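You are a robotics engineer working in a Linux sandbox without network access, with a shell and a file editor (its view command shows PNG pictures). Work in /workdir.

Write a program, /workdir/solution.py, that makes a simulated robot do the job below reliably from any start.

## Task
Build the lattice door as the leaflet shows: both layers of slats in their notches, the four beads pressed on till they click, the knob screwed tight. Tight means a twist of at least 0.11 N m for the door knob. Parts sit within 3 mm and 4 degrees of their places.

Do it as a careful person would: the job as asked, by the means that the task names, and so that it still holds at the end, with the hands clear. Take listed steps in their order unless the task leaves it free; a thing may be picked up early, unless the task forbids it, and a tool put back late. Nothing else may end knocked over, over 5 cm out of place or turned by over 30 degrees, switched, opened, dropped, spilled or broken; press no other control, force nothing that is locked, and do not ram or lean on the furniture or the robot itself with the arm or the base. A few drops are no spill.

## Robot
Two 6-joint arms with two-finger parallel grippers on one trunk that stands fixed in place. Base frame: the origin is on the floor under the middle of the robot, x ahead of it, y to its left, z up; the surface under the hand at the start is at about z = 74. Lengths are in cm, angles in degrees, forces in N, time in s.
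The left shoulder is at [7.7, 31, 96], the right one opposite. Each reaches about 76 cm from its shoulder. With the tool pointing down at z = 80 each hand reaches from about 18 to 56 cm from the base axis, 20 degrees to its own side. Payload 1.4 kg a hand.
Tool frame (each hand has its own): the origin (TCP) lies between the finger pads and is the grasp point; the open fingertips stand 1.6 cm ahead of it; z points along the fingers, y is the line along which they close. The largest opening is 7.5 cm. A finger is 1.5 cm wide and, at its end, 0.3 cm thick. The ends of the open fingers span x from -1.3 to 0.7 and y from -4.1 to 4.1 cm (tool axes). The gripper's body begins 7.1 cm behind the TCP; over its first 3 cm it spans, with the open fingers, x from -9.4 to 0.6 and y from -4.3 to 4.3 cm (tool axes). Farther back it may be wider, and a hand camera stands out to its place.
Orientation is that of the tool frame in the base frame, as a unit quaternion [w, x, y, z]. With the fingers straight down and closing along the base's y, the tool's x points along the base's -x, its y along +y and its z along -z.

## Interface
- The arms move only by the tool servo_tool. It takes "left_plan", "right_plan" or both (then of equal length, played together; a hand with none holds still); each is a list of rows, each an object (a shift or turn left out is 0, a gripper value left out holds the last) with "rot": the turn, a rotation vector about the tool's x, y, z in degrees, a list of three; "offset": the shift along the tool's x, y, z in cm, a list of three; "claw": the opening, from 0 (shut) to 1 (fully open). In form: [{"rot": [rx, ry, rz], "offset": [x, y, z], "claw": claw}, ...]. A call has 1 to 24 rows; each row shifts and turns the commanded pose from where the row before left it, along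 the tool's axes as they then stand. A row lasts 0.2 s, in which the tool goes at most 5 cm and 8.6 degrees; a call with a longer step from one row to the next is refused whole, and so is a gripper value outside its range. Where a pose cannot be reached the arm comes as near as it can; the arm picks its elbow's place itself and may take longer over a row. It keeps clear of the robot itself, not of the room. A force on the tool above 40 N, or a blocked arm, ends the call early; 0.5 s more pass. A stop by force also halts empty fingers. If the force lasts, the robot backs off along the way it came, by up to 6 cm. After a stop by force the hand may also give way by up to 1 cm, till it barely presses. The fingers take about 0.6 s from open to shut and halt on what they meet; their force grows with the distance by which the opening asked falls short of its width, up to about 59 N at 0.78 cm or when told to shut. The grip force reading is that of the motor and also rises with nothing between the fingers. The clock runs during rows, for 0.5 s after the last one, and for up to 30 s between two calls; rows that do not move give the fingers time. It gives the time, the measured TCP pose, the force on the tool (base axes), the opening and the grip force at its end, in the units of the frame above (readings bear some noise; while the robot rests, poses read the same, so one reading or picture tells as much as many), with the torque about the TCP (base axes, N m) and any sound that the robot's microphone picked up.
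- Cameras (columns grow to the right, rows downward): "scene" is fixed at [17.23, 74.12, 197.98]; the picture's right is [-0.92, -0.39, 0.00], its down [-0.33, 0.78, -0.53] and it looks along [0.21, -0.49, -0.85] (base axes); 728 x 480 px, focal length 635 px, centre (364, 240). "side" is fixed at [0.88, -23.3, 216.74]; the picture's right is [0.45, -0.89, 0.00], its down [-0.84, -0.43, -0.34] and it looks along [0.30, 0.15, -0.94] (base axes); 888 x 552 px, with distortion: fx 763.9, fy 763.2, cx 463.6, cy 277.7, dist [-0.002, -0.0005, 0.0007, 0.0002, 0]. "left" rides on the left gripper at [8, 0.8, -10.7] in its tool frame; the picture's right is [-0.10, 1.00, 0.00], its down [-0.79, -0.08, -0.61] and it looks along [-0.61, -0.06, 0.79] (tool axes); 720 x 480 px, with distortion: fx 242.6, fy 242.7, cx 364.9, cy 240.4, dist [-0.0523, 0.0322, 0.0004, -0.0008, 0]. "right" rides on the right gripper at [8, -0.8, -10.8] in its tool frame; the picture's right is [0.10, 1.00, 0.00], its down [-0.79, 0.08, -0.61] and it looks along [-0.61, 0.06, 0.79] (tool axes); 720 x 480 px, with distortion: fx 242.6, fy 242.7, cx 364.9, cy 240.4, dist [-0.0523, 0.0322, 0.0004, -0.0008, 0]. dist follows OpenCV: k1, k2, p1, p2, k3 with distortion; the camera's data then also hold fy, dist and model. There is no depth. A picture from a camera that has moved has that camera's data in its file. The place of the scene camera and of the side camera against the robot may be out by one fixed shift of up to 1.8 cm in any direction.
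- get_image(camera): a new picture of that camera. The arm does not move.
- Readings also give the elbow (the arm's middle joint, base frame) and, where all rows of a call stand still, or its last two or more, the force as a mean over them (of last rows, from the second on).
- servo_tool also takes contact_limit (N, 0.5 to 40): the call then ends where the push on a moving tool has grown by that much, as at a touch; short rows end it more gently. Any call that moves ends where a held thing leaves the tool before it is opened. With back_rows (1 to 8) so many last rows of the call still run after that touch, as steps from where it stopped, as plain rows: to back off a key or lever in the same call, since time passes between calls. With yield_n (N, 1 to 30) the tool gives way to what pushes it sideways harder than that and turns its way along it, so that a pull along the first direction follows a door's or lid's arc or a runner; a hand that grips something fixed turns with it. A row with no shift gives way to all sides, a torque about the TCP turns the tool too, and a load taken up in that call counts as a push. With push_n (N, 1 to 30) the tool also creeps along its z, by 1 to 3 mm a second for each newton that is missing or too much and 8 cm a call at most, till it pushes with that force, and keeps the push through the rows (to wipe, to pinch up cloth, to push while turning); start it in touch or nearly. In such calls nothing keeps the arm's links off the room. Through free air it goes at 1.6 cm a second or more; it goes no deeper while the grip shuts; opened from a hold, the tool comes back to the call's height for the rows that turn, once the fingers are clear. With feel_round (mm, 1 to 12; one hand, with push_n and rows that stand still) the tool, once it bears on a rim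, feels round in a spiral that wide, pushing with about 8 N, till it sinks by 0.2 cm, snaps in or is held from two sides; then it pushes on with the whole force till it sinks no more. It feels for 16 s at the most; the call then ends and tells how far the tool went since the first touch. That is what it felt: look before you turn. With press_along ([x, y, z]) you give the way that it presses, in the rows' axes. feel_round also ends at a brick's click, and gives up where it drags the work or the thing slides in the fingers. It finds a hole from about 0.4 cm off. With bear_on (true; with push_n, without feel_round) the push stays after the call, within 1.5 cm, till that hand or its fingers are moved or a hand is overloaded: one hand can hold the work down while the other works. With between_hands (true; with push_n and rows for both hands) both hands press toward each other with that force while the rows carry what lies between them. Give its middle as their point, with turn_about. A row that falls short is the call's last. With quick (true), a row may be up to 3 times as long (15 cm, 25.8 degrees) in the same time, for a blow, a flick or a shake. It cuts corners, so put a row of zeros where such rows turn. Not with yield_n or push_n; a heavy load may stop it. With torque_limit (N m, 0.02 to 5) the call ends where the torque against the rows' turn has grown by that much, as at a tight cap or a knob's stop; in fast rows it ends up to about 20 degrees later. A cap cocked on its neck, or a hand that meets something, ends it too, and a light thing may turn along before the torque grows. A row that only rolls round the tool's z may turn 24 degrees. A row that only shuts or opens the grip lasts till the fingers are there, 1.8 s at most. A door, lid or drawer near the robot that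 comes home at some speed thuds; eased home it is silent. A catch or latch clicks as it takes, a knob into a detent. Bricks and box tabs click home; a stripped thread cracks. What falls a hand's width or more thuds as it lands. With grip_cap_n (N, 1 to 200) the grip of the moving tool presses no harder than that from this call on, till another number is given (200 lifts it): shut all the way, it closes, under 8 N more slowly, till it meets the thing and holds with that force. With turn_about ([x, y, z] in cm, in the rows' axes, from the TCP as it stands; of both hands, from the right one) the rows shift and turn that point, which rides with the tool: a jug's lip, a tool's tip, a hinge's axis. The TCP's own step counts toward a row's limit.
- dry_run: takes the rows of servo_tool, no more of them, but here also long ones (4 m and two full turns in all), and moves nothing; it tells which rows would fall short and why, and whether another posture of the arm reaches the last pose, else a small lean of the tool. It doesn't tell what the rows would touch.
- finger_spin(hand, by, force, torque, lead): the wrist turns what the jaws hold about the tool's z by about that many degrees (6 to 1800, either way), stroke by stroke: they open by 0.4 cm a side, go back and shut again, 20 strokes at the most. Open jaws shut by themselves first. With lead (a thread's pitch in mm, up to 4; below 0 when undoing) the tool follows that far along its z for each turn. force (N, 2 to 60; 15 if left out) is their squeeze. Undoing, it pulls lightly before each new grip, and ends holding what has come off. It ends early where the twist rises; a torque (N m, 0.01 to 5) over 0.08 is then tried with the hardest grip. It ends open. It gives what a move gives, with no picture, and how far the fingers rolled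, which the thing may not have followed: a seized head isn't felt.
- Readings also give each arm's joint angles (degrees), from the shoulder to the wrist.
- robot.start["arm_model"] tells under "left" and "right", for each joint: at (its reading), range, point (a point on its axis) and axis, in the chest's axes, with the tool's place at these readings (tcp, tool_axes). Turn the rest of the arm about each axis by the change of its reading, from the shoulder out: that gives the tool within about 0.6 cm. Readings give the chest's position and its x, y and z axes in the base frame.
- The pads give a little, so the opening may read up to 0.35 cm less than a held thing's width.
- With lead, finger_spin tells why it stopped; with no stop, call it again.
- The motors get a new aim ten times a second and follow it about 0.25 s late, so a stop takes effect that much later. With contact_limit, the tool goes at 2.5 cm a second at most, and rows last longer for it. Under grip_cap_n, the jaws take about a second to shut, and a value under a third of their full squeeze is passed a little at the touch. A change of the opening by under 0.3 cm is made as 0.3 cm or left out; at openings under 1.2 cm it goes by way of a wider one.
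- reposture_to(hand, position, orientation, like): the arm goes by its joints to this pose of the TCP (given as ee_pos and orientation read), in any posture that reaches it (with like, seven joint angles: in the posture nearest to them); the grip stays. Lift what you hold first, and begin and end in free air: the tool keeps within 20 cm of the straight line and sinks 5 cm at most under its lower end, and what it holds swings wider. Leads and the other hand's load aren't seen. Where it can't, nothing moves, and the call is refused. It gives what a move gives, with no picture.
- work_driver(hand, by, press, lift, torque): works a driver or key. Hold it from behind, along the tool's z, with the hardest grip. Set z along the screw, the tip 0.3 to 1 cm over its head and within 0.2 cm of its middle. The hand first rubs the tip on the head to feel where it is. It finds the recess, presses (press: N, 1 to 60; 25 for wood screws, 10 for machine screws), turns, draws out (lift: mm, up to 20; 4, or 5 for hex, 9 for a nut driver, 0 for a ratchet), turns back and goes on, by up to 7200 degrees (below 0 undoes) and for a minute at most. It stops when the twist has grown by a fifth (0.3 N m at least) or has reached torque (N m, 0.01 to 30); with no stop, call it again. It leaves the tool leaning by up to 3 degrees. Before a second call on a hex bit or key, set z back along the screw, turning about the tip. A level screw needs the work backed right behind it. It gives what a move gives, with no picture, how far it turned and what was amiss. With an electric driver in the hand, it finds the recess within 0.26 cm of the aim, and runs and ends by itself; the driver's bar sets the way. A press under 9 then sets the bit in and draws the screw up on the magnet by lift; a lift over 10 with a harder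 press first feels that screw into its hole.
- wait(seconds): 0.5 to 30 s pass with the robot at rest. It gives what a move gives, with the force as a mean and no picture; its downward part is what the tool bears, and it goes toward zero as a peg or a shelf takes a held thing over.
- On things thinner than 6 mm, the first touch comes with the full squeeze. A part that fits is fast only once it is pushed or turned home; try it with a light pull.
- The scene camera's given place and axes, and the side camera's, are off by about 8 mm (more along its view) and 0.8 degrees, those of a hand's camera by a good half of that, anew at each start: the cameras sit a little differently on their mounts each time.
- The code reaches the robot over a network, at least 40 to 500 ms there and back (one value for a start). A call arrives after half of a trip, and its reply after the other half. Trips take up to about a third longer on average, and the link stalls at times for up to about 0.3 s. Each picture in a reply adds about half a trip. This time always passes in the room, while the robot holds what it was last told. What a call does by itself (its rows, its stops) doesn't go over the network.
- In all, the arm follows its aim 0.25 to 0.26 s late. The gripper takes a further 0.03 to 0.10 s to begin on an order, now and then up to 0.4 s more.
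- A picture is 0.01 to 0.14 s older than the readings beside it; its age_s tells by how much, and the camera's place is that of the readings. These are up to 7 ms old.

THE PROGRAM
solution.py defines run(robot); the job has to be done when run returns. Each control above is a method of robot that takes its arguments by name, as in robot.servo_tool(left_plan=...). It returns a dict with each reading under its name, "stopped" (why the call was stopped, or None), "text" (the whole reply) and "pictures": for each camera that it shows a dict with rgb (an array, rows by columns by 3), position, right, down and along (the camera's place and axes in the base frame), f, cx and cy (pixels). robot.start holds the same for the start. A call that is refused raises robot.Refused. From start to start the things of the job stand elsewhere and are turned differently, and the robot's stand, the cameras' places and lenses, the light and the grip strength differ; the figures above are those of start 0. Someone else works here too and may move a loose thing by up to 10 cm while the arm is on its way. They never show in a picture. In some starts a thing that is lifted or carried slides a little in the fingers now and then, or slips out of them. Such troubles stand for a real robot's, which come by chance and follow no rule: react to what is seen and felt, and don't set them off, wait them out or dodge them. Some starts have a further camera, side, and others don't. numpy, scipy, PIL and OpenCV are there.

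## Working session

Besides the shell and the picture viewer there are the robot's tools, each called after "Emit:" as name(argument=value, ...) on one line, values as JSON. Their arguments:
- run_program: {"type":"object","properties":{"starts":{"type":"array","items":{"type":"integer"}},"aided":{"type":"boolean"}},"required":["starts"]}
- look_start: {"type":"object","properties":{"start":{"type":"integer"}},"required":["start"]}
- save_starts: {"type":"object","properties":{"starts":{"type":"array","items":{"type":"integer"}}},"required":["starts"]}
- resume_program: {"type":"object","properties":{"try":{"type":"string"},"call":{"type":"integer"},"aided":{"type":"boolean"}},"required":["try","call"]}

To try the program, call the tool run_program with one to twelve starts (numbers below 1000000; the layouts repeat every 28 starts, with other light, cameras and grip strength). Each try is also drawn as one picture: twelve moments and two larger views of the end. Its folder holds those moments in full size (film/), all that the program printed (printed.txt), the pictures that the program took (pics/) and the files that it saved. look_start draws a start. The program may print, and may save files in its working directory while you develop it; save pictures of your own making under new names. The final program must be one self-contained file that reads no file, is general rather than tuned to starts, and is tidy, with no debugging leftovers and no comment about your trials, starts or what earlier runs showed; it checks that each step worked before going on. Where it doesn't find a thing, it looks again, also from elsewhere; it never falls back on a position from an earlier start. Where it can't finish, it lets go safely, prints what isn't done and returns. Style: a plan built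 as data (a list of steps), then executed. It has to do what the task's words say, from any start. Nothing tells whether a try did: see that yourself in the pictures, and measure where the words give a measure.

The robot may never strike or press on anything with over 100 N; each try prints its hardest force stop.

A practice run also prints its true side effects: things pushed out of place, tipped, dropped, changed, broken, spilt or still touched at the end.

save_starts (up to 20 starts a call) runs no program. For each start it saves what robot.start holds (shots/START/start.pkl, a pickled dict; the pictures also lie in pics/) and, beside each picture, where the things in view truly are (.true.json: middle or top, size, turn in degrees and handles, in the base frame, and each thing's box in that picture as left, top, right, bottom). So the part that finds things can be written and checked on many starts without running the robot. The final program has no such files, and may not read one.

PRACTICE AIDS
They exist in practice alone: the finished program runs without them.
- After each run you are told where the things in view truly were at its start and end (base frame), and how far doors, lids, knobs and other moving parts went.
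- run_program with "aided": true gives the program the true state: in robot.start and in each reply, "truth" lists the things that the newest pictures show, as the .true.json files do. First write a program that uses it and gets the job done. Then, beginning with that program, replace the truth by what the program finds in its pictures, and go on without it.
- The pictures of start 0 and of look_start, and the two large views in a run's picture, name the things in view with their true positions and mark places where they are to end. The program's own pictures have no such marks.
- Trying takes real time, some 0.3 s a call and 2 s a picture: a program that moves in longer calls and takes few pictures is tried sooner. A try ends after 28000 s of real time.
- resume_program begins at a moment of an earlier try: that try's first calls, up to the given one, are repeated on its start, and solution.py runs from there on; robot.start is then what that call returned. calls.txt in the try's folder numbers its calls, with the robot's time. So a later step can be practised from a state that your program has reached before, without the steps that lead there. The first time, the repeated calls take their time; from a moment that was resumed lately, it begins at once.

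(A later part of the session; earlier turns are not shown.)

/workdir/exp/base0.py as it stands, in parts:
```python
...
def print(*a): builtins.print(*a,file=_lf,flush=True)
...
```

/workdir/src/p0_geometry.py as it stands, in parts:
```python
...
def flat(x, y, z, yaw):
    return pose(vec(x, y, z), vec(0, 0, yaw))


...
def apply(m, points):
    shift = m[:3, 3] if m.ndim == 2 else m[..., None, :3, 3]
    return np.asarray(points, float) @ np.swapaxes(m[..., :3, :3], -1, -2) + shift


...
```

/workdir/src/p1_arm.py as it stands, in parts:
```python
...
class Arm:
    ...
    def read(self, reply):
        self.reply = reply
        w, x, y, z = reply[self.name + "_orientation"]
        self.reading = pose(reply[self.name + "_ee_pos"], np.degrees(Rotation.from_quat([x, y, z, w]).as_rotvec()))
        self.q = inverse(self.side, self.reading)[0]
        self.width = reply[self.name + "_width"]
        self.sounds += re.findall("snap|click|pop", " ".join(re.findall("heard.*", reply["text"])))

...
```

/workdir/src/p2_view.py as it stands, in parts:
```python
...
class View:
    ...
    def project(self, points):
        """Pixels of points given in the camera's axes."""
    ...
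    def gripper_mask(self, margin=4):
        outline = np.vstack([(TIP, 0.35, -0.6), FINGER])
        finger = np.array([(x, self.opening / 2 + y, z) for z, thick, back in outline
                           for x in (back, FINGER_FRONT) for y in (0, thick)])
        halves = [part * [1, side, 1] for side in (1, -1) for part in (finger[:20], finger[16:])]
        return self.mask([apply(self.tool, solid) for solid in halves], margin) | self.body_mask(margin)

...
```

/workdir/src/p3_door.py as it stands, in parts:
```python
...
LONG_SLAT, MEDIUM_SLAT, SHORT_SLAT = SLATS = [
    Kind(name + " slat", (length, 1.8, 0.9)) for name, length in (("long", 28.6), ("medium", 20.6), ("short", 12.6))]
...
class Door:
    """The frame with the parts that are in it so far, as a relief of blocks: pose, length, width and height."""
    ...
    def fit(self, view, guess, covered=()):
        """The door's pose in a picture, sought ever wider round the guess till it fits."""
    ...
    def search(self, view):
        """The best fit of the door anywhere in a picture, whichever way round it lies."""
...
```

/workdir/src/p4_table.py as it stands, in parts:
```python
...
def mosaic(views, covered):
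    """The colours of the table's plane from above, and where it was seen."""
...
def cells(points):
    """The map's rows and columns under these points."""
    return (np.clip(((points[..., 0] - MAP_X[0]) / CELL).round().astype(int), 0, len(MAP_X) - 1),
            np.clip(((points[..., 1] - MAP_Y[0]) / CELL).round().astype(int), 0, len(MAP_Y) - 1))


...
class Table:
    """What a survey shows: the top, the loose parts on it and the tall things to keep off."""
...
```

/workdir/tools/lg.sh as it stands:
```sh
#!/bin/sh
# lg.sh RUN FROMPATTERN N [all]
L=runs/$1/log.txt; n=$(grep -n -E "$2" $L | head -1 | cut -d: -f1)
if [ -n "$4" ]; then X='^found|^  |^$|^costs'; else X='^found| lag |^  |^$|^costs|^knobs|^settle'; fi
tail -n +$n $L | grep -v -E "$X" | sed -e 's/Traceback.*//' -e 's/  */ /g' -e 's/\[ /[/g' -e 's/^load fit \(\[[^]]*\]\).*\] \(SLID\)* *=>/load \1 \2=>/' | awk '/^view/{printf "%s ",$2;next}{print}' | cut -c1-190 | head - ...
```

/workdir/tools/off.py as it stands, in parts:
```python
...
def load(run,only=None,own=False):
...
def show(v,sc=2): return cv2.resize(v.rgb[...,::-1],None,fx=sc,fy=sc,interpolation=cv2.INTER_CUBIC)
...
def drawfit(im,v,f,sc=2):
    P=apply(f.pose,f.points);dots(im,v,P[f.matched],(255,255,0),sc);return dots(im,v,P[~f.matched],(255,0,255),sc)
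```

Emit:
run_program(starts=[28,31,34,36,38,41,50,52], aided=true)

```text
start 28: the program ran to its end; ended at 1119 s after 662 calls; force stops 0; side effects: none; picture: runs/030_start28/film.png
truly, at the start (base frame, cm): door frame middle [55.7, -5.9, 75.8], turned -94.0 degrees; long slat middle [52.1, 13.9, 74.4], turned 4.0 degrees; medium slat middle [46.2, 19.6, 74.4], turned -3.0 degrees; medium slat middle [54.2, 26.1, 74.4], turned 1.0 degrees; short slat middle [38.6, 36.2, 74.4], turned 56.0 degrees; short slat middle [77.7, 22.3, 74.4], turned -75.0 degrees; long slat middle [55.8, -25.9, 74.4], turned -2.0 degrees; medium slat middle [56.7, -33.0, 74.4], turned 6.0 degrees; medium slat middle [33.5, -17.5, 74.4], turned 82.0 degrees; short slat middle [42.7, -38.3, 74.4], turned -175.0 degrees; short slat middle [62.6, -38.4, 74.4], turned 5.0 degrees; long bead middle [60.1, 48.3, 74.5], turned -10.0 degrees; short bead middle [53.7, 31.4, 74.5], turned 87.0 degrees; long bead middle [53.0, -43.0, 74.5], turned 0.0 degrees; short bead middle [44.6, -52.4, 74.5], turned -54.0 degrees; door knob middle [36.7, 0.7, 75.2], turned -68.0 degrees
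truly, at the end (base frame, cm): door frame middle [44.6, -4.5, 75.8], turned -95.0 degrees; long slat middle [44.6, -4.1, 75.2], turned -50.0 degrees; medium slat middle [41.6, -6.7, 75.2], turned -50.0 degrees; medium slat middle [47.8, -1.6, 75.2], turned -50.0 degrees; short slat middle [50.8, 1.0, 75.2], turned -50.0 degrees; short slat middle [71.9, 18.3, 74.4], turned -57.0 degrees; long slat middle [44.6, -4.1, 76.1], turned 40.0 degrees; medium slat middle [47.2, -7.2, 76.1], turned 40.0 degrees; medium slat middle [42.0, -1.1, 76.1], turned -140.0 degrees; short slat middle [38.5, -9.3, 75.2], turned 130.0 degrees; short slat middle [39.4, 2.0, 76.1], turned 40.0 degrees; long bead middle [60.1, 48.3, 74.5], turned -10.0 degrees; short bead middle [53.7, 31.4, 74.5], turned 87.0 degrees; long bead middle [53.0, -43.0, 74.5], turned 0.0 degrees; short bead middle [44.6, -52.4, 74.5], turned -54.0 degrees; door knob middle [37.2, -29.9, 75.2], turned -168.0 degrees
lay one upper long slat: the upper long slat does not lie in its notches
lay one upper short slat: the short slat is not where it was
lay one upper short slat: the short slat is not where it was
lay one upper short slat: the short slat is not where it was
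lay one upper short slat: the short slat is not where it was
lay one upper short slat: the short slat is not where it was
lay one upper short slat: the short slat is not where it was
Not done: lay one upper short slat; press on one long bead; press on one long bead; press on one short bead; press on one short bead; bring the stud within reach; screw the knob tight

start 31: the program ran to its end; ended at 1365 s after 853 calls; force stops 0; side effects: none; picture: runs/030_start31/film.png
truly, at the start (base frame, cm): door frame middle [45.2, 2.6, 75.8], turned 3.0 degrees; long slat middle [42.2, 23.0, 74.4], turned -6.0 degrees; medium slat middle [37.7, 29.6, 74.4], turned 2.0 degrees; medium slat middle [44.6, 34.6, 74.4], turned -3.0 degrees; short slat middle [39.3, 55.2, 74.4], turned 73.0 degrees; short slat middle [59.6, 39.6, 74.4], turned -72.0 degrees; long slat middle [48.4, -21.7, 74.4], turned 10.0 degrees; medium slat middle [32.9, -30.3, 74.4], turned -170.0 degrees; medium slat middle [24.8, 4.5, 74.4], turned 102.0 degrees; short slat middle [25.8, -15.2, 74.4], turned -84.0 degrees; short slat middle [59.8, -30.1, 74.4], turned -24.0 degrees; long bead middle [36.1, 45.3, 74.5], turned -1.0 degrees; short bead middle [55.5, 51.3, 74.5], turned 101.0 degrees; long bead middle [43.3, -48.5, 74.5], turned -5.0 degrees; short bead middle [47.6, -38.1, 74.5], turned -78.0 degrees; door knob middle [27.8, 39.0, 75.2], turned 53.0 degrees
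truly, at the end (base frame, cm): door frame middle [41.9, 1.8, 75.8], turned 4.0 degrees; long slat middle [41.5, 1.8, 76.1], turned -41.0 degrees; medium slat middle [44.2, 4.9, 76.1], turned -41.0 degrees; medium slat middle [38.6, 4.5, 75.2], turned 49.0 degrees; short slat middle [35.4, 7.0, 75.2], turned 49.0 degrees; short slat middle [46.8, 7.9, 76.1], turned -40.0 degrees; long slat middle [41.6, 1.7, 75.2], turned 49.0 degrees; medium slat middle [39.0, -1.2, 76.1], turned 140.0 degrees; medium slat middle [44.6, -0.8, 75.2], turned 50.0 degrees; short slat middle [36.3, -4.3, 76.1], turned 139.0 degrees; short slat middle [47.7, -3.4, 75.2], turned 50.0 degrees; long bead middle [40.8, 11.8, 77.1], turned 4.0 degrees; short bead middle [51.6, 2.6, 77.1], turned 4.0 degrees; long bead middle [42.4, -8.2, 77.1], turned 4.0 degrees; short bead middle [31.6, 1.0, 77.1], turned 5.0 degrees; door knob middle [27.8, 39.0, 75.2], turned 53.0 degrees
press on one short bead: the short bead does not click
screw the knob tight: the fingers missed the lying knob
screw the knob tight: the fingers missed the lying knob
screw the knob tight: the fingers missed the lying knob
screw the knob tight: the fingers missed the lying knob
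screw the knob tight: the fingers missed the lying knob
screw the knob tight: the fingers missed the lying knob
Not done: screw the knob tight

start 34: the program ran to its end; ended at 511 s after 252 calls; force stops 0; side effects: none; picture: runs/030_start34/film.png
truly, at the start (base frame, cm): door frame middle [54.1, -10.5, 75.8], turned -90.0 degrees; long slat middle [37.1, 40.9, 74.4], turned 87.0 degrees; medium slat middle [73.4, 20.4, 74.4], turned 97.0 degrees; medium slat middle [44.1, 18.3, 74.4], turned -1.0 degrees; short slat middle [47.8, 42.8, 74.4], turned 27.0 degrees; short slat middle [63.4, 23.6, 74.4], turned -7.0 degrees; long slat middle [57.1, -29.3, 74.4], turned 0.0 degrees; medium slat middle [50.5, -33.7, 74.4], turned -4.0 degrees; medium slat middle [54.9, -40.4, 74.4], turned -2.0 degrees; short slat middle [34.1, -25.3, 74.4], turned 79.0 degrees; short slat middle [53.7, -49.6, 74.4], turned 63.0 degrees; long bead middle [53.0, 28.0, 74.5], turned 0.0 degrees; short bead middle [63.4, 34.6, 74.5], turned -86.0 degrees; long bead middle [40.1, -55.1, 74.5], turned 61.0 degrees; short bead middle [67.6, -55.1, 74.5], turned -117.0 degrees; door knob middle [46.2, 9.8, 75.2], turned 100.0 degrees
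truly, at the end (base frame, cm): door frame middle [54.1, -10.5, 75.8], turned -90.0 degrees; long slat middle [37.1, 40.9, 74.4], turned 87.0 degrees; medium slat middle [73.4, 20.4, 74.4], turned 97.0 degrees; medium slat middle [44.1, 18.3, 74.4], turned -1.0 degrees; short slat middle [47.8, 42.8, 74.4], turned 27.0 degrees; short slat middle [63.4, 23.6, 74.4], turned -7.0 degrees; long slat middle [57.1, -29.3, 74.4], turned 0.0 degrees; medium slat middle [50.5, -33.7, 74.4], turned -4.0 degrees; medium slat middle [54.9, -40.4, 74.4], turned -2.0 degrees; short slat middle [46.9, -52.4, 74.4], turned 67.0 degrees; short slat middle [53.7, -49.6, 74.4], turned 63.0 degrees; long bead middle [53.0, 28.0, 74.5], turned 0.0 degrees; short bead middle [63.4, 34.6, 74.5], turned -86.0 degrees; long bead middle [40.1, -55.1, 74.5], turned 61.0 degrees; short bead middle [67.6, -55.1, 74.5], turned -117.0 degrees; door knob middle [46.2, 9.8, 75.2], turned 100.0 degrees
draw the frame near: the short slat is not where it was
draw the frame near: no hand can move the door frame
draw the frame near: no hand can move the door frame
draw the frame near: no hand can move the door frame
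draw the frame near: no hand can move the door frame
draw the frame near: no hand can move the door frame
Not done: draw the frame near; lay one lower long slat; lay one lower medium slat; lay one lower medium slat; lay one lower short slat; lay one lower short slat; lay one upper long slat; lay one upper medium slat; lay one upper medium slat; lay one upper short slat; lay one upper short slat; press on one long bead; press on one long bead; press on one short bead; press on one short bead; bring the stud within reach; screw the knob tight

start 36: the program ran to its end; ended at 1423 s after 797 calls; force stops 0; side effects: none; picture: runs/030_start36/film.png
truly, at the start (base frame, cm): door frame middle [54.2, -4.4, 75.8], turned -89.0 degrees; long slat middle [56.0, 15.2, 74.4], turned -1.0 degrees; medium slat middle [50.0, 19.7, 74.4], turned 2.0 degrees; medium slat middle [54.0, 23.5, 74.4], turned 0.0 degrees; short slat middle [36.7, 27.9, 74.4], turned -94.0 degrees; short slat middle [73.7, 24.8, 74.4], turned 31.0 degrees; long slat middle [54.0, -22.4, 74.4], turned -2.0 degrees; medium slat middle [50.1, -28.9, 74.4], turned -4.0 degrees; medium slat middle [43.7, -33.7, 74.4], turned -3.0 degrees; short slat middle [46.5, -41.0, 74.4], turned 3.0 degrees; short slat middle [67.2, -38.5, 74.4], turned -18.0 degrees; long bead middle [53.0, 33.0, 74.5], turned 0.0 degrees; short bead middle [42.6, 45.9, 74.5], turned -81.0 degrees; long bead middle [49.4, -47.4, 74.5], turned -173.0 degrees; short bead middle [50.3, -60.1, 74.5], turned -58.0 degrees; door knob middle [56.2, 37.5, 75.2], turned -61.0 degrees
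truly, at the end (base frame, cm): door frame middle [44.6, -3.9, 75.8], turned -90.0 degrees; long slat middle [44.6, -3.6, 75.2], turned -45.0 degrees; medium slat middle [41.8, -0.8, 76.1], turned 45.0 degrees; medium slat middle [47.5, -0.8, 75.2], turned -45.0 degrees; short slat middle [50.3, 2.0, 75.2], turned 135.0 degrees; short slat middle [50.3, -9.2, 76.1], turned 45.0 degrees; long slat middle [44.6, -3.6, 76.1], turned 45.0 degrees; medium slat middle [47.5, -6.5, 76.1], turned 45.0 degrees; medium slat middle [41.9, -6.5, 75.2], turned -45.0 degrees; short slat middle [38.9, -9.3, 75.2], turned -45.0 degrees; short slat middle [39.0, 2.0, 76.1], turned 45.0 degrees; long bead middle [54.6, -3.6, 77.1], turned -90.0 degrees; short bead middle [44.6, 6.4, 77.1], turned -90.0 degrees; long bead middle [34.6, -3.7, 77.1], turned -90.0 degrees; short bead middle [44.7, -13.6, 77.1], turned -90.0 degrees; door knob middle [44.6, 9.2, 78.3], turned 14.0 degrees
lay one upper short slat: the short slat has slid in the fingers
press on one short bead: the short bead has slid in the fingers
The lattice door is built.

start 38: the program ran to its end; ended at 1242 s after 709 calls; force stops 0; side effects: none; picture: runs/030_start38/film.png
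truly, at the start (base frame, cm): door frame middle [42.0, -3.1, 75.8], turned 90.0 degrees; long slat middle [39.9, 15.5, 74.4], turned -3.0 degrees; medium slat middle [43.6, 21.8, 74.4], turned -6.0 degrees; medium slat middle [53.7, 49.0, 74.4], turned -172.0 degrees; short slat middle [26.6, 30.0, 74.4], turned 112.0 degrees; short slat middle [53.2, 27.5, 74.4], turned 6.0 degrees; long slat middle [46.8, -22.5, 74.4], turned -4.0 degrees; medium slat middle [37.9, -27.5, 74.4], turned -1.0 degrees; medium slat middle [44.0, -33.5, 74.4], turned 0.0 degrees; short slat middle [42.8, -38.7, 74.4], turned 171.0 degrees; short slat middle [72.1, -28.4, 74.4], turned -84.0 degrees; long bead middle [46.6, 32.2, 74.5], turned 2.0 degrees; short bead middle [48.6, 38.6, 74.5], turned -86.0 degrees; long bead middle [42.6, -43.7, 74.5], turned -2.0 degrees; short bead middle [44.3, -55.2, 74.5], turned 70.0 degrees; door knob middle [36.6, 47.8, 75.2], turned 114.0 degrees
truly, at the end (base frame, cm): door frame middle [41.8, -2.9, 75.8], turned 91.0 degrees; long slat middle [41.7, -3.2, 75.2], turned -44.0 degrees; medium slat middle [44.5, -0.4, 75.2], turned -44.0 degrees; medium slat middle [38.8, -0.5, 76.1], turned -134.0 degrees; short slat middle [36.0, 2.2, 76.1], turned -134.0 degrees; short slat middle [47.3, 2.5, 75.2], turned -44.0 degrees; long slat middle [41.7, -3.3, 76.1], turned 46.0 degrees; medium slat middle [44.6, -6.1, 76.1], turned 46.0 degrees; medium slat middle [38.9, -6.1, 75.2], turned -44.0 degrees; short slat middle [36.1, -9.0, 75.2], turned 136.0 degrees; short slat middle [47.5, -8.9, 76.1], turned 46.0 degrees; long bead middle [31.8, -3.4, 77.1], turned -89.0 degrees; short bead middle [41.6, 6.7, 77.1], turned -89.0 degrees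; long bead middle [51.8, -3.1, 77.1], turned 91.0 degrees; short bead middle [41.9, -13.3, 77.1], turned 91.0 degrees; door knob middle [41.9, -16.1, 78.3], turned 100.0 degrees
press on one long bead: the long bead has slid in the fingers
The lattice door is built.

start 41: the program ran to its end; ended at 1255 s after 678 calls; force stops 0; side effects: none; picture: runs/030_start41/film.png
truly, at the start (base frame, cm): door frame middle [51.4, 0.9, 75.8], turned -94.0 degrees; long slat middle [56.7, 21.9, 74.4], turned -12.0 degrees; medium slat middle [32.4, 35.3, 74.4], turned 88.0 degrees; medium slat middle [56.6, 28.9, 74.4], turned 0.0 degrees; short slat middle [42.7, 33.7, 74.4], turned 1.0 degrees; short slat middle [59.4, 33.4, 74.4], turned -7.0 degrees; long slat middle [51.3, -17.8, 74.4], turned 3.0 degrees; medium slat middle [57.0, -23.2, 74.4], turned -3.0 degrees; medium slat middle [56.8, -27.8, 74.4], turned -4.0 degrees; short slat middle [40.0, -28.1, 74.4], turned -102.0 degrees; short slat middle [60.8, -33.1, 74.4], turned 9.0 degrees; long bead middle [53.0, 38.0, 74.5], turned 0.0 degrees; short bead middle [45.5, 54.8, 74.5], turned -175.0 degrees; long bead middle [51.1, -38.7, 74.5], turned 1.0 degrees; short bead middle [59.2, -54.4, 74.5], turned 140.0 degrees; door knob middle [61.1, 50.8, 75.2], turned 170.0 degrees
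truly, at the end (base frame, cm): door frame middle [44.1, 0.7, 75.8], turned -93.0 degrees; long slat middle [44.1, 1.1, 75.2], turned -48.0 degrees; medium slat middle [41.2, -1.5, 75.2], turned -48.0 degrees; medium slat middle [47.1, 3.8, 75.2], turned -48.0 degrees; short slat middle [38.8, 7.0, 76.1], turned 42.0 degrees; short slat middle [50.2, 6.4, 75.2], turned -48.0 degrees; long slat middle [44.1, 1.1, 76.1], turned 42.0 degrees; medium slat middle [46.8, -1.9, 76.1], turned 42.0 degrees; medium slat middle [41.4, 4.1, 76.1], turned 42.0 degrees; short slat middle [38.1, -4.2, 75.2], turned 132.0 degrees; short slat middle [49.5, -4.9, 76.1], turned 42.0 degrees; long bead middle [34.2, 1.6, 77.1], turned -93.0 degrees; short bead middle [44.7, 11.0, 77.1], turned 87.0 degrees; long bead middle [54.1, 0.5, 77.1], turned 87.0 degrees; short bead middle [43.6, -8.9, 77.1], turned 87.0 degrees; door knob middle [44.8, 13.8, 78.3], turned -65.0 degrees
The lattice door is built.

start 50: the program ran to its end; ended at 940 s after 535 calls; force stops 0; side effects: none; picture: runs/030_start50/film.png
truly, at the start (base frame, cm): door frame middle [41.9, 0.7, 75.8], turned -6.0 degrees; long slat middle [51.7, 24.2, 74.4], turned 1.0 degrees; medium slat middle [68.7, 32.3, 74.4], turned 178.0 degrees; medium slat middle [45.6, 28.7, 74.4], turned -1.0 degrees; short slat middle [41.2, 33.0, 74.4], turned -3.0 degrees; short slat middle [63.6, 8.3, 74.4], turned 70.0 degrees; long slat middle [43.6, -22.5, 74.4], turned -1.0 degrees; medium slat middle [30.3, -35.7, 74.4], turned -95.0 degrees; medium slat middle [44.7, -28.1, 74.4], turned 178.0 degrees; short slat middle [40.9, -37.5, 74.4], turned -17.0 degrees; short slat middle [64.5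, -28.0, 74.4], turned 3.0 degrees; long bead middle [49.0, 37.7, 74.5], turned 3.0 degrees; short bead middle [68.5, 46.3, 74.5], turned -117.0 degrees; long bead middle [58.5, -52.3, 74.5], turned 25.0 degrees; short bead middle [61.5, -38.1, 74.5], turned -95.0 degrees; door knob middle [41.5, 53.9, 75.2], turned 113.0 degrees
truly, at the end (base frame, cm): door frame middle [41.5, 0.8, 75.8], turned -6.0 degrees; long slat middle [41.2, 0.8, 76.1], turned -51.0 degrees; medium slat middle [44.2, 3.4, 76.1], turned 129.0 degrees; medium slat middle [38.6, 3.9, 75.2], turned 39.0 degrees; short slat middle [36.1, 7.0, 75.2], turned 39.0 degrees; short slat middle [58.2, 9.6, 74.4], turned 74.0 degrees; long slat middle [41.1, 0.8, 75.2], turned 39.0 degrees; medium slat middle [38.1, -1.8, 76.1], turned 129.0 degrees; medium slat middle [43.7, -2.3, 75.2], turned -141.0 degrees; short slat middle [46.2, -5.4, 75.2], turned 40.0 degrees; short slat middle [34.9, -4.3, 76.1], turned -51.0 degrees; long bead middle [49.0, 37.7, 74.5], turned 3.0 degrees; short bead middle [68.5, 46.3, 74.5], turned -117.0 degrees; long bead middle [58.5, -52.3, 74.5], turned 25.0 degrees; short bead middle [61.5, -38.1, 74.5], turned -95.0 degrees; door knob middle [41.5, 53.9, 75.2], turned 113.0 degrees
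lay one lower short slat: the fingers missed the short slat
lay one upper short slat: the short slat is not where it was
lay one upper short slat: no short slat is to be seen
lay one upper short slat: no short slat is to be seen
lay one upper short slat: no short slat is to be seen
lay one upper short slat: no short slat is to be seen
lay one upper short slat: no short slat is to be seen
Not done: lay one upper short slat; press on one long bead; press on one long bead; press on one short bead; press on one short bead; bring the stud within reach; screw the knob tight

start 52: the program ran to its end; ended at 1354 s after 754 calls; force stops 0; side effects: none; picture: runs/030_start52/film.png
truly, at the start (base frame, cm): door frame middle [51.7, 0.9, 75.8], turned -90.0 degrees; long slat middle [50.7, 19.4, 74.4], turned 4.0 degrees; medium slat middle [50.7, 24.4, 74.4], turned -1.0 degrees; medium slat middle [54.7, 29.7, 74.4], turned 1.0 degrees; short slat middle [45.5, 41.7, 74.4], turned 85.0 degrees; short slat middle [70.0, 37.6, 74.4], turned -152.0 degrees; long slat middle [52.9, -19.2, 74.4], turned 3.0 degrees; medium slat middle [49.4, -23.5, 74.4], turned 0.0 degrees; medium slat middle [47.1, -29.0, 74.4], turned -2.0 degrees; short slat middle [44.8, -36.1, 74.4], turned 161.0 degrees; short slat middle [66.5, -33.1, 74.4], turned 59.0 degrees; long bead middle [34.0, 37.9, 74.5], turned -82.0 degrees; short bead middle [60.2, 52.5, 74.5], turned -141.0 degrees; long bead middle [55.2, -42.8, 74.5], turned 5.0 degrees; short bead middle [59.5, -54.1, 74.5], turned -96.0 degrees; door knob middle [53.3, 33.9, 75.2], turned -172.0 degrees
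truly, at the end (base frame, cm): door frame middle [43.6, 0.4, 75.8], turned -88.0 degrees; long slat middle [43.5, 0.7, 75.2], turned -43.0 degrees; medium slat middle [46.3, 3.7, 75.2], turned -44.0 degrees; medium slat middle [40.7, 3.4, 76.1], turned 47.0 degrees; short slat middle [49.1, 6.6, 75.2], turned -44.0 degrees; short slat middle [49.4, -4.8, 76.1], turned -133.0 degrees; long slat middle [43.6, 0.7, 76.1], turned 47.0 degrees; medium slat middle [46.5, -2.1, 76.1], turned 47.0 degrees; medium slat middle [40.9, -2.2, 75.2], turned -43.0 degrees; short slat middle [38.1, -5.2, 75.2], turned 136.0 degrees; short slat middle [37.7, 6.2, 76.1], turned 47.0 degrees; long bead middle [33.6, 0.4, 77.1], turned 91.0 degrees; short bead middle [43.9, -9.3, 77.1], turned -88.0 degrees; long bead middle [53.6, 1.0, 77.1], turned 91.0 degrees; short bead middle [43.3, 10.7, 77.1], turned -88.0 degrees; door knob middle [43.2, 13.5, 78.3], turned 10.0 degrees
The lattice door is built.
```

```bash
cd /workdir; for r in 030_start28 030_start50; do tools/lg.sh $r 'RAKE' 9 all | cut -c1-150; tools/lg.sh $r 'RAKE' 400 | grep -E "RAKE|bar fit|=====" | head -14; done
```

```text
RAKE left Kind(name='short slat', size=(12.6, 1.8, 0.9)) 43.46 [77.63 27.6 75.09] [0.79 -0.03 -0.62] [-8.84 -5.94 0. ]
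right t 736 at [28.2 -45.03 95.17] lag [0.2 -0.03 0.17] [0.09 -0.17 0.04] w 2.86 
left t 740 at [77.14 27.26 80.84] lag [-0.45 -0.35 -1.27] [-1.31 0.67 -0.08] w 0.00 
103 bar fit 0.86 117 [0.11 -0.62 -0.05 0.01 -0. 0.35]
left t 742 at [78.69 28.09 77.19] lag [0.48 0.22 0.63] [1.32 -0.33 -0.11] w 0.00 
left t 747 at [71.09 23. 75.28] lag [1.85 0.83 2.12] [3.67 -2.17 -0.49] w 0.00 
left t 749 at [69.84 22.3 75.28] lag [1.81 0.91 2.09] [3.65 -2.27 -0.61] w 0.00 
left t 750 at [71.03 22.74 76.45] lag [0.74 0.17 1.2 ] [1.53 -0.26 0.11] w 0.00 
left t 752 at [70.72 22.69 83.17] lag [0.44 0.12 0.49] [0.99 -0.21 0.03] w 0.00 
RAKE left Kind(name='short slat', size=(12.6, 1.8, 0.9)) 43.46 [77.63 27.6 75.09] [0.79 -0.03 -0.62] [-8.84 -5.94 0. ]
103 bar fit 0.86 117 [0.11 -0.62 -0.05 0.01 -0. 0.35]
===== upper short slat [5.66 5.66] short slat [77.88 22. ]
RAKE left Kind(name='short slat', size=(12.6, 1.8, 0.9)) 43.51 [77.69 27.3 75.09] [0.79 -0.03 -0.62] [-8.84 -5.94 0. ]
116 bar fit 0.98 115 [0.27 -0.71 -0.04 0.01 0. 0.66]
===== upper short slat [5.66 5.66] short slat [71.9 18.31]
RAKE left Kind(name='short slat', size=(12.6, 1.8, 0.9)) 37.61 [71.21 24.21 75.46] [0.53 -0.05 -0.85] [-6.32 -5.55 0. ]
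129 bar fit 0.54 127 [-0.23 -0.19 -0.01 -0. -0. 0.3 ]
bar fit 0.37 125 [-0.45 -0.04 0. 0. 0. 3.1 ]
===== upper short slat [5.66 5.66] short slat [71.89 18.29]
RAKE left Kind(name='short slat', size=(12.6, 1.8, 0.9)) 37.60 [71.2 24.19 75.46] [0.53 -0.05 -0.85] [-6.32 -5.55 0. ]
142 bar fit 0.54 125 [-0.19 -0.21 -0. -0. -0. 0.37]
bar fit 0.54 119 [-0.41 0.22 -0. -0. -0. 0.43]
===== upper short slat [5.66 5.66] short slat [72.06 18.28]
RAKE left Kind(name='short slat', size=(12.6, 1.8, 0.9)) 37.02 [65.9 16.78 75.56] [0.4 -0.09 -0.91] [-3.87 -10.93 0. ]
right t 635 at [37.96 -36.42 91.55] lag [-0.02 0.28 0.08] [0.03 -0.08 -0.5 ] w 2.86 
right t 638 at [27.94 -45.05 95.07] lag [-0.06 -0.05 0.08] [0.34 0.13 0.03] w 2.86 
left t 644 at [66. 16.48 82.8 ] lag [0.11 -0.3 0.24] [0.09 0.36 0.53] w 0.00 
83 bar fit 0.56 97 [0.01 -0.19 0. 0. -0. -0.03]
bar fit 0.55 94 [-0.29 0.2 -0. -0. -0. -0.31]
TROUBLE lay one upper short slat bench, place))
<run_path>.Trouble: the short slat is not where it was
left t 645 at [66.01 16.48 82.81] lag [0.12 -0.3 0.25] [0.01 0.44 0.51] w 0.00 
RAKE left Kind(name='short slat', size=(12.6, 1.8, 0.9)) 37.02 [65.9 16.78 75.56] [0.4 -0.09 -0.91] [-3.87 -10.93 0. ]
83 bar fit 0.56 97 [0.01 -0.19 0. 0. -0. -0.03]
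bar fit 0.55 94 [-0.29 0.2 -0. -0. -0. -0.31]
===== upper short slat [5.66 5.66] short slat [63.6 8.48]
RAKE left Kind(name='short slat', size=(12.6, 1.8, 0.9)) 37.38 [67.32 12.19 75.33] [0.62 -0.18 -0.77] [-8.25 1.64 0. ]
96 bar fit 0.97 150 [-0.19 -0.23 -0.01 -0. 0.01 -0.66]
```

```bash
cd /workdir; tools/lg.sh 030_start31 '===== knob' 9 all | cut -c1-170; tools/lg.sh 030_start34 '^door ' 30 | cut -c1-150; grep -E "^found|^knobs" runs/030_start34/log.txt | head -34 | tail -17
```

```text
===== knob [-12.8 0. ] lying knob [27.9 39.11] 11.77 left [1.24 -0. 1.59 -0. 42. -0. ] SPOT knob [37. 35.] -90.00
left t 1099 at [28.11 37.98 82.42] lag [0.96 -0.11 -0.16] [1.28 0.41 1.43] w 3.50 left hand out of reach, approached as far as the arm can: row 15 (row 15: the arm would 
139 knob fit lying knob [0.08 -0.31 0.15] contrast 1.67 [5158, 7283, 7281, 6186, 6203, 6192, 7282]
left t 1100 at [28.09 37.93 82.39] lag [1.23 -0.31 5.31] [1.38 0.43 1.54] w 3.50 left hand out of reach, approached as far as the arm can: row 1 (row 1: the arm would mee
left t 1101 at [28.09 37.94 82.39] lag [1.23 -0.31 6.81] [1.38 0.44 1.53] w 3.50 left hand out of reach, approached as far as the arm can: row 1 (row 1: the arm would mee
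left t 1103 at [28.13 37.95 82.11] lag [1.27 -0.3 7.34] [1.42 0.34 1.52] w 3.50 stops so far: 3
left t 1104 at [28.08 37.96 82.07] lag [1.22 -0.29 7.3 ] [1.42 0.34 1.52] w 0.00 stops so far: 3
left t 1105 at [28.03 37.94 82.03] lag [1.17 -0.31 7.25] [1.42 0.34 1.52] w 3.50 stops so far: 3
TROUBLE screw the knob tight 2, in screw_knob
door search 0.85 795 [55.44 -11.39 74.21] 89.84
sight 0.85 795 misfit 0.02 0.02
7 sight 0.84 703 misfit 0.06 0.07
8 sight 0.89 651 misfit 0.12 0.13
9 sight 0.86 378 misfit 0.13 0.15
10 sight 0.87 610 misfit 0.11 0.16
11 sight 0.92 420 misfit 0.12 0.17
12 sight 0.89 811 misfit 0.11 0.15
sight 0.70 209 misfit 0.19 0.59
13 14 15 16 17 18 door search 0.87 870 [53.81 -9.51 74.36] 87.57
sight 0.87 870 misfit 0.18 0.60
19 sight 0.88 755 misfit 0.17 0.60
20 sight 0.92 663 misfit 0.16 0.60
21 sight 0.84 723 misfit 0.16 0.60
22 sight 0.93 721 misfit 0.15 0.60
23 sight 0.91 721 misfit 0.15 0.60
24 sight 0.87 420 misfit 0.14 0.60
sight 0.88 817 misfit 0.15 0.60
sight 0.84 260 misfit 0.15 0.60
sight 0.85 551 misfit 0.15 0.60
knob fit lying knob [-0.33 0.14 -81.29] contrast 1.59 [608, 1350, 1205, 1204, 1202, 1349, 1350]
door [54.21 -10.24] -90.28 [array([0.18, 1.2 , 0.16, 1.36, 0.62, -0.48, 0.67, -0.39, -0.88, -0.43, 0.4 , -0.13, 0.62, 0.47, 0.06, -1.09, 0.16, 0.11, 0
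CHECKPOINT 0 call 50 t 89.00
IN THE WAY short slat [34.05 -25.49]
RAKE right Kind(name='short slat', size=(12.6, 1.8, 0.9)) 42.36 [33.96 -20.26 75.56] [-0.38 -0.13 -0.91] [3.31 -0.63 0. ]
25 bar fit 1.00 89 [0.01 0.16 0. 0. 0. -1.52]
way 22 12 0 LACK 5.00
way 2 -10 0 LACK 2.05
26 way 7 12 0 LACK 5.00
27 28 way 7 14 0 LACK 5.00
found short slat [ 36.79 -25.92] 70.50 gain 0.91 red 0.57 free 1.00
found long slat [37.2 41. ] 87.00 gain 0.92 red 0.56 free 1.00
found medium slat [ 50.65 -33.84] 177.00 gain 0.90 red 0.56 free 1.00
found long bead [53.17 27.93] 0.00 gain 0.99 red 0.88 free 0.98
found short slat [48.09 42.77] 25.50 gain 0.89 red 0.58 free 1.00
found long slat [ 57.14 -29.44] 0.00 gain 0.90 red 0.57 free 1.00
found medium slat [ 54.98 -40.38] 178.50 gain 0.90 red 0.55 free 1.00
found short slat [ 53.67 -49.62] 63.00 gain 0.93 red 0.55 free 1.00
found short bead [63.75 34.63] 4.50 gain 1.00 red 0.89 free 0.99
found short slat [63.48 23.54] 172.50 gain 0.86 red 0.55 free 0.99
found short bead [ 67.65 -55.12] 153.00 gain 0.97 red 0.88 free 1.00
found medium slat [73.7  20.21] 96.00 gain 0.79 red 0.51 free 0.96
knobs [(7.3, array([46.83,  9.73]))]
found long bead [ 39.99 -55.41] 61.50 gain 1.03 red 0.88 free 1.00
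found medium slat [44.11 18.37] 178.50 gain 0.88 red 0.55 free 1.00
found short slat [ 36.86 -25.74] 70.50 gain 0.91 red 0.57 free 1.00
found long slat [37.22 41.  ] 87.00 gain 0.92 red 0.56 free 1.00
```

```bash
cd /workdir; grep -h "out of reach" runs/030*/log.txt | sed 's/.*w [0-9.]* //' | cut -c1-330 | sort | uniq -c | sort -rn | head -5; grep -c "out of reach" runs/030*/log.txt runs/02[689]*/log.txt | tr '\n' ' '; cat > tools/y4.py <<'E'
exec(open('tools/off.py').read())
ims=[]
for a in sys.argv[1:]:
    run,n,x,y,yaw=a.split(':');v=load('runs/'+run,only=[int(n)],own=True)[1][0];g=flat(float(x),float(y),74,float(yaw));k=SHORT_SLAT
    hidden, spread = v.gripper_mask(), (1, 1, 0.01, 0.02, 0.02, 3)
    f=v.fit(partial(bar_outline,k),g,spread,(16,10,6,4),hidden,by_colour=True);f=v.fit(partial(bar_edges,k),f.pose,spread,(3,2),hidden);print(f.score)
    c=(v.project(apply(inv(v.camera),g[:3,3]))*4).astype(int);im=drawfit(show(v,4),v,f,4);ims.append(im[max(c[1]-320,0):max(c[1]-320,0)+640,c[0]-300:c[0]+300])
cv2.imwrite('v/a.png',np.hstack(ims))
E
python3 tools/y4.py 030_start28:129:71.9:18.3:-57 030_start50:83:63.6:8.3:70
```

```text
      4 (row 1: the arm would meet the robot's body; short by 0.7 cm and 0.0 degrees) | stops so far: 3
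      3 (row 1: the arm would meet the robot's body; short by 1.9 cm and 0.0 degrees) | stops so far: 3
      3 (row 12: the arm would meet the robot's body; short by 0.7 cm and 2.0 degrees) | stops so far: 3
      2 (row 1: the arm would meet the robot's body; short by 1.8 cm and 0.0 degrees) | stops so far: 3
      2 (row 1: the arm would meet the robot's body; short by 0.8 cm and 0.0 degrees) | stops so far: 3
runs/030_start28/log.txt:0 runs/030_start31/log.txt:20 runs/030_start34/log.txt:0 runs/030_start36/log.txt:0 runs/030_start38/log.txt:0 runs/030_start41/log.txt:0 runs/030_start50/log.txt:0 runs/030_start52/log.txt:0 runs/026_start1/log.txt:0 runs/026_start12/log.txt:0 runs/026_start14/log.txt:0 runs/026_start2/log.txt:0 runs/026_start4/log.txt:0 runs/026_start5/log.txt:0 runs/026_start7/log.txt:0 runs/026_start9/log.txt:0 runs/028_start14/log.txt:0 runs/028_start2/log.txt:0 runs/029_start0/log.txt:0 runs/029_start3/log.txt:0 runs/029_start6/log.txt:0 runs/029_start8/log.txt:0 0.5354330708661418
0.5463917525773195
```

View /workdir/v/a.png

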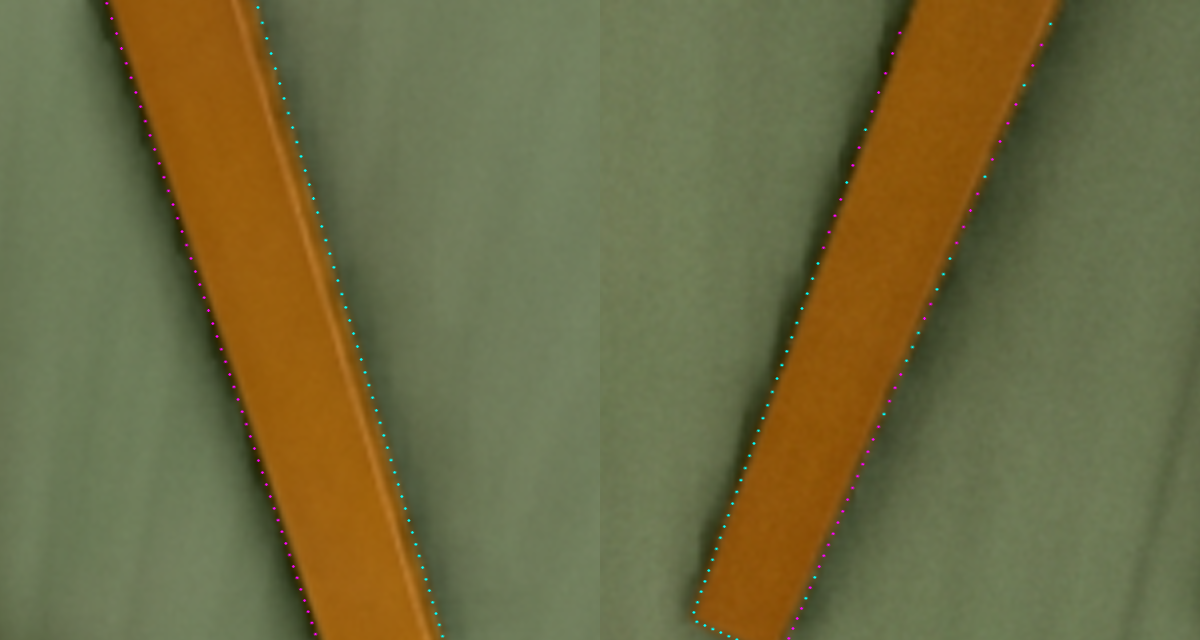

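```bash
cd /workdir; ls -t exp | head -30; grep -l dry_run exp/* tools/* 2>/dev/null; cat > tools/y5.py <<'E'
exec(open('tools/off.py').read())
def trace(*a):pass
ims=[]
for a in sys.argv[1:]:
    run,cp,ns=a.split(':');ns=[k for r in ns.split(',') for k in range(int(r.split('-')[0]),int(r.split('-')[1])+1)]
    d=pickle.load(open(f'runs/{run}/cp_{cp}.pkl','rb'));door=Door();door.pose=d['door']
    arms,V=load('runs/'+run,only=ns)
    for arm,e in zip(arms,d['errors']):arm.errors=e
    T=Table(V,door);col,seen=mosaic(V,[door.solid])
    im=np.clip(np.dstack([128+0*col[...,2],128+120*col[...,1],128+300*col[...,0]]),0,255).astype(np.uint8)*seen[...,None]
    for m,c in ((T.to_tall==0,(255,0,0)),(T.top,(255,255,255))):
        cv2.drawContours(im,cv2.findContours(m.astype(np.uint8),cv2.RETR_LIST,cv2.CHAIN_APPROX_NONE)[0],-1,c,1)
    for p in T.parts: cv2.polylines(im,[cv2.convexHull(np.stack(cells(p.solid)[::-1],-1).astype(np.int32))],True,(0,0,0),1)
    print(a,len(T.parts));ims.append(im[::-1,::-1])
cv2.imwrite('v/a.png',np.hstack(ims))
E
python3 tools/y5.py 030_start34:0:1-6,13-18 030_start50:10:97-108
```

```text
x6.pkl
loads.pkl
e14.py
e13.py
e12.py
e11.py
e10.py
e9.py
e8.py
e7.py
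e6.py
e5.py
e4.py
e3.py
base0.py
e2.py
kin.py
e1.py
exp/e1.py
exp/e5.py
exp/e7.py
030_start34:0:1-6,13-18 15
030_start50:10:97-108 5
```

View /workdir/v/a.png

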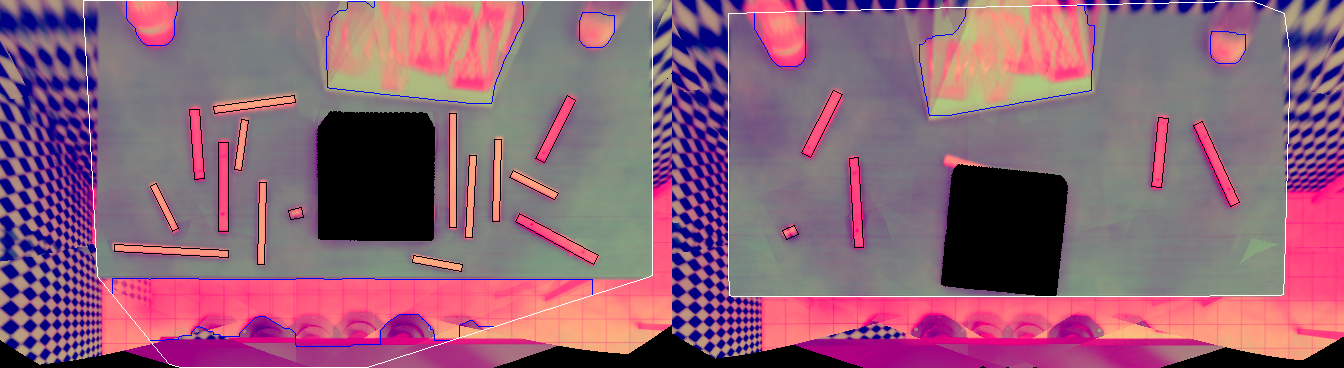

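```bash
cd /workdir; cat > tools/y6.py <<'E'
import glob,re,sys,numpy as np
np.set_printoptions(precision=1,suppress=True,linewidth=220)
num=lambda s:np.array(re.findall(r'-?\d+\.?\d*',s),float)
for f in sorted(glob.glob(f'runs/{sys.argv[1]}*/log.txt')):
    L=open(f).read().split('\n');found=[]
    for i,l in enumerate(L):
        if not l.startswith('RAKE'):continue
        name=re.search("name='(.*?)'",l).group(1);v=num(l.split('))')[1]);p,z,sh=v[1:4],v[4:7],v[7:10]
        nxt=next((j for j in range(i+1,len(L)) if L[j].startswith(('knobs','TROUBLE'))),None)
        if nxt is None or L[nxt].startswith('TROUBLE'):continue
        prv=[num(x)[:3] for x in L[:i] if x.startswith('found '+name)][-6:];aft=[num(x)[:3] for x in L[i:nxt] if x.startswith('found '+name)]
        b=min(prv[::-1],key=lambda q:round(np.hypot(*(q[:2]-p[:2])),0));a=min(aft,key=lambda q:np.hypot(*(q[:2]-p[:2]-sh[:2]/2))) if aft else None
        zs=[num(x)[3] for x in L[i:nxt] if x.startswith(l.split()[1]) and ' w 0.00' in x]
        print(f[5:-8],name,'tip',(p+1.6*z),'tilt %.0f'%np.degrees(np.arccos(-z[2])),'shift',sh[:2],'before',b,'after',a,'tipz',np.array(zs[1:4])+1.6*z[2]-74)
E
python3 tools/y6.py 030; cat exp/e7.py | head -60
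```

```text
030_start28 short slat tip [78.9 27.6 74.1] tilt 52 shift [-8.8 -5.9] before [ 77.8  22.3 105. ] after [ 77.9  22.  105. ] tipz [2.2 0.3 0.3]
030_start28 short slat tip [79.  27.3 74.1] tilt 52 shift [-8.8 -5.9] before [ 77.9  22.  105. ] after [ 71.9  18.3 123. ] tipz [1.9 0.8 0.8]
030_start31 short slat tip [61.4 45.2 74.1] tilt 28 shift [-9.4 -6.7] before [ 59.7  39.7 108. ] after [ 53.3  34.9 127.5] tipz [2.1 0.5 0.5]
030_start34 short slat tip [ 33.4 -20.5  74.1] tilt 24 shift [ 3.3 -0.6] before [ 34.  -25.5  79.5] after [ 36.8 -25.9  70.5] tipz [1.8 0.5 0.4]
030_start36 short slat tip [71.4 19.4 74.1] tilt 40 shift [-2.6  4.3] before [73.8 24.7 31.5] after [72.8 27.1 27. ] tipz [1.8 0.3 0.6]
030_start38 short slat tip [ 76.  -32.8  74.1] tilt 44 shift [-11.3   2.3] before [ 72.2 -28.4  96. ] after [ 63.  -27.   97.5] tipz [1.8 0.5 0.4]
030_start38 short slat tip [ 65.7 -21.8  74.1] tilt 36 shift [-10.4  -4.8] before [ 63.  -27.   97.5] after [ 55.5 -30.5 108. ] tipz [2.  0.5 0.5]
030_start41 short bead tip [ 57.7 -62.1  74.1] tilt 36 shift [-7.9 13.8] before [ 59.6 -54.3  49.5] after [ 55.6 -46.4   7.5] tipz [1.9 0.5 0.5]
030_start50 short slat tip [68.3 11.9 74.1] tilt 40 shift [-8.2  1.6] before [63.6  8.5 70.5] after None tipz [1.8 0.6 0.5]
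030_start52 short slat tip [ 66.9 -38.8  74.1] tilt 36 shift [-7.5  8.7] before [ 66.6 -33.   58.5] after [ 61.1 -26.5  57. ] tipz [1.7 0.6 0.6]
030_start52 short slat tip [67.6 32.5 74.1] tilt 32 shift [-2.9  7.9] before [70.2 37.7 28.5] after [69.5 40.6  4.5] tipz [1.9 0.4 0.4]
030_start52 short bead tip [59.  60.4 74.1] tilt 36 shift [ -8.2 -13.6] before [ 60.7  52.5 129. ] after [ 56.1  43.9 163.5] tipz [1.8 0.7 0.6]
def run(robot):
    a=Arm(robot,'left');b=Arm(robot,'right')
    b.follow([hand_pose(28,-45,95,-20)])
    out=[]
    for y in(-5,5,15,22,30,38,46,55):
        a.follow([hand_pose(33,y,90,0)])
        for z in(75.7,84):
            for yaw in(-135,-90,-45,0,45,90,135):
                for lean in(-20,0,25):
                    xs=np.arange(32,9,-1.)
                    G=[hand_pose(x,y,z,yaw,lean) for x in xs];aim=a.aim;rows=[]
                    for g in G:
                        t=twist(inv(aim)@g);rows.append(dict(offset=t[:3].tolist(),rot=t[3:].tolist()));aim=g
                    try: r=robot.dry_run(left_plan=rows)['text']
                    except Exception as e: r='REF '+str(e)
                    out.append(((y,z,yaw,lean),r))
    pickle.dump(out,open('out.pkl','wb'))
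```

```bash
cd /workdir; ls; wc -l src/*; cat build.sh
```

```text
__pycache__
build.sh
exp
pics
runs
shots
solution.py
src
src_old1
src_old2
src_old3
start0
tools
v
   61 src/dev.py
  130 src/p0_geometry.py
  125 src/p1_arm.py
  151 src/p2_view.py
  234 src/p3_door.py
  233 src/p4_table.py
  322 src/p5_reach.py
  295 src/p6_job.py
  297 src/p7_steps.py
   39 src/p8_plan.py
 1887 total
#!/bin/sh
# ./build.sh [RUN CP]
cd /workdir; cat src/p0_geometry.py src/dev.py src/p[1-8]*.py > solution.py
[ -n "$1" ] && echo "RESUME=('$1',$2)" >> solution.py
python3 -m py_compile solution.py && wc -l solution.py
```

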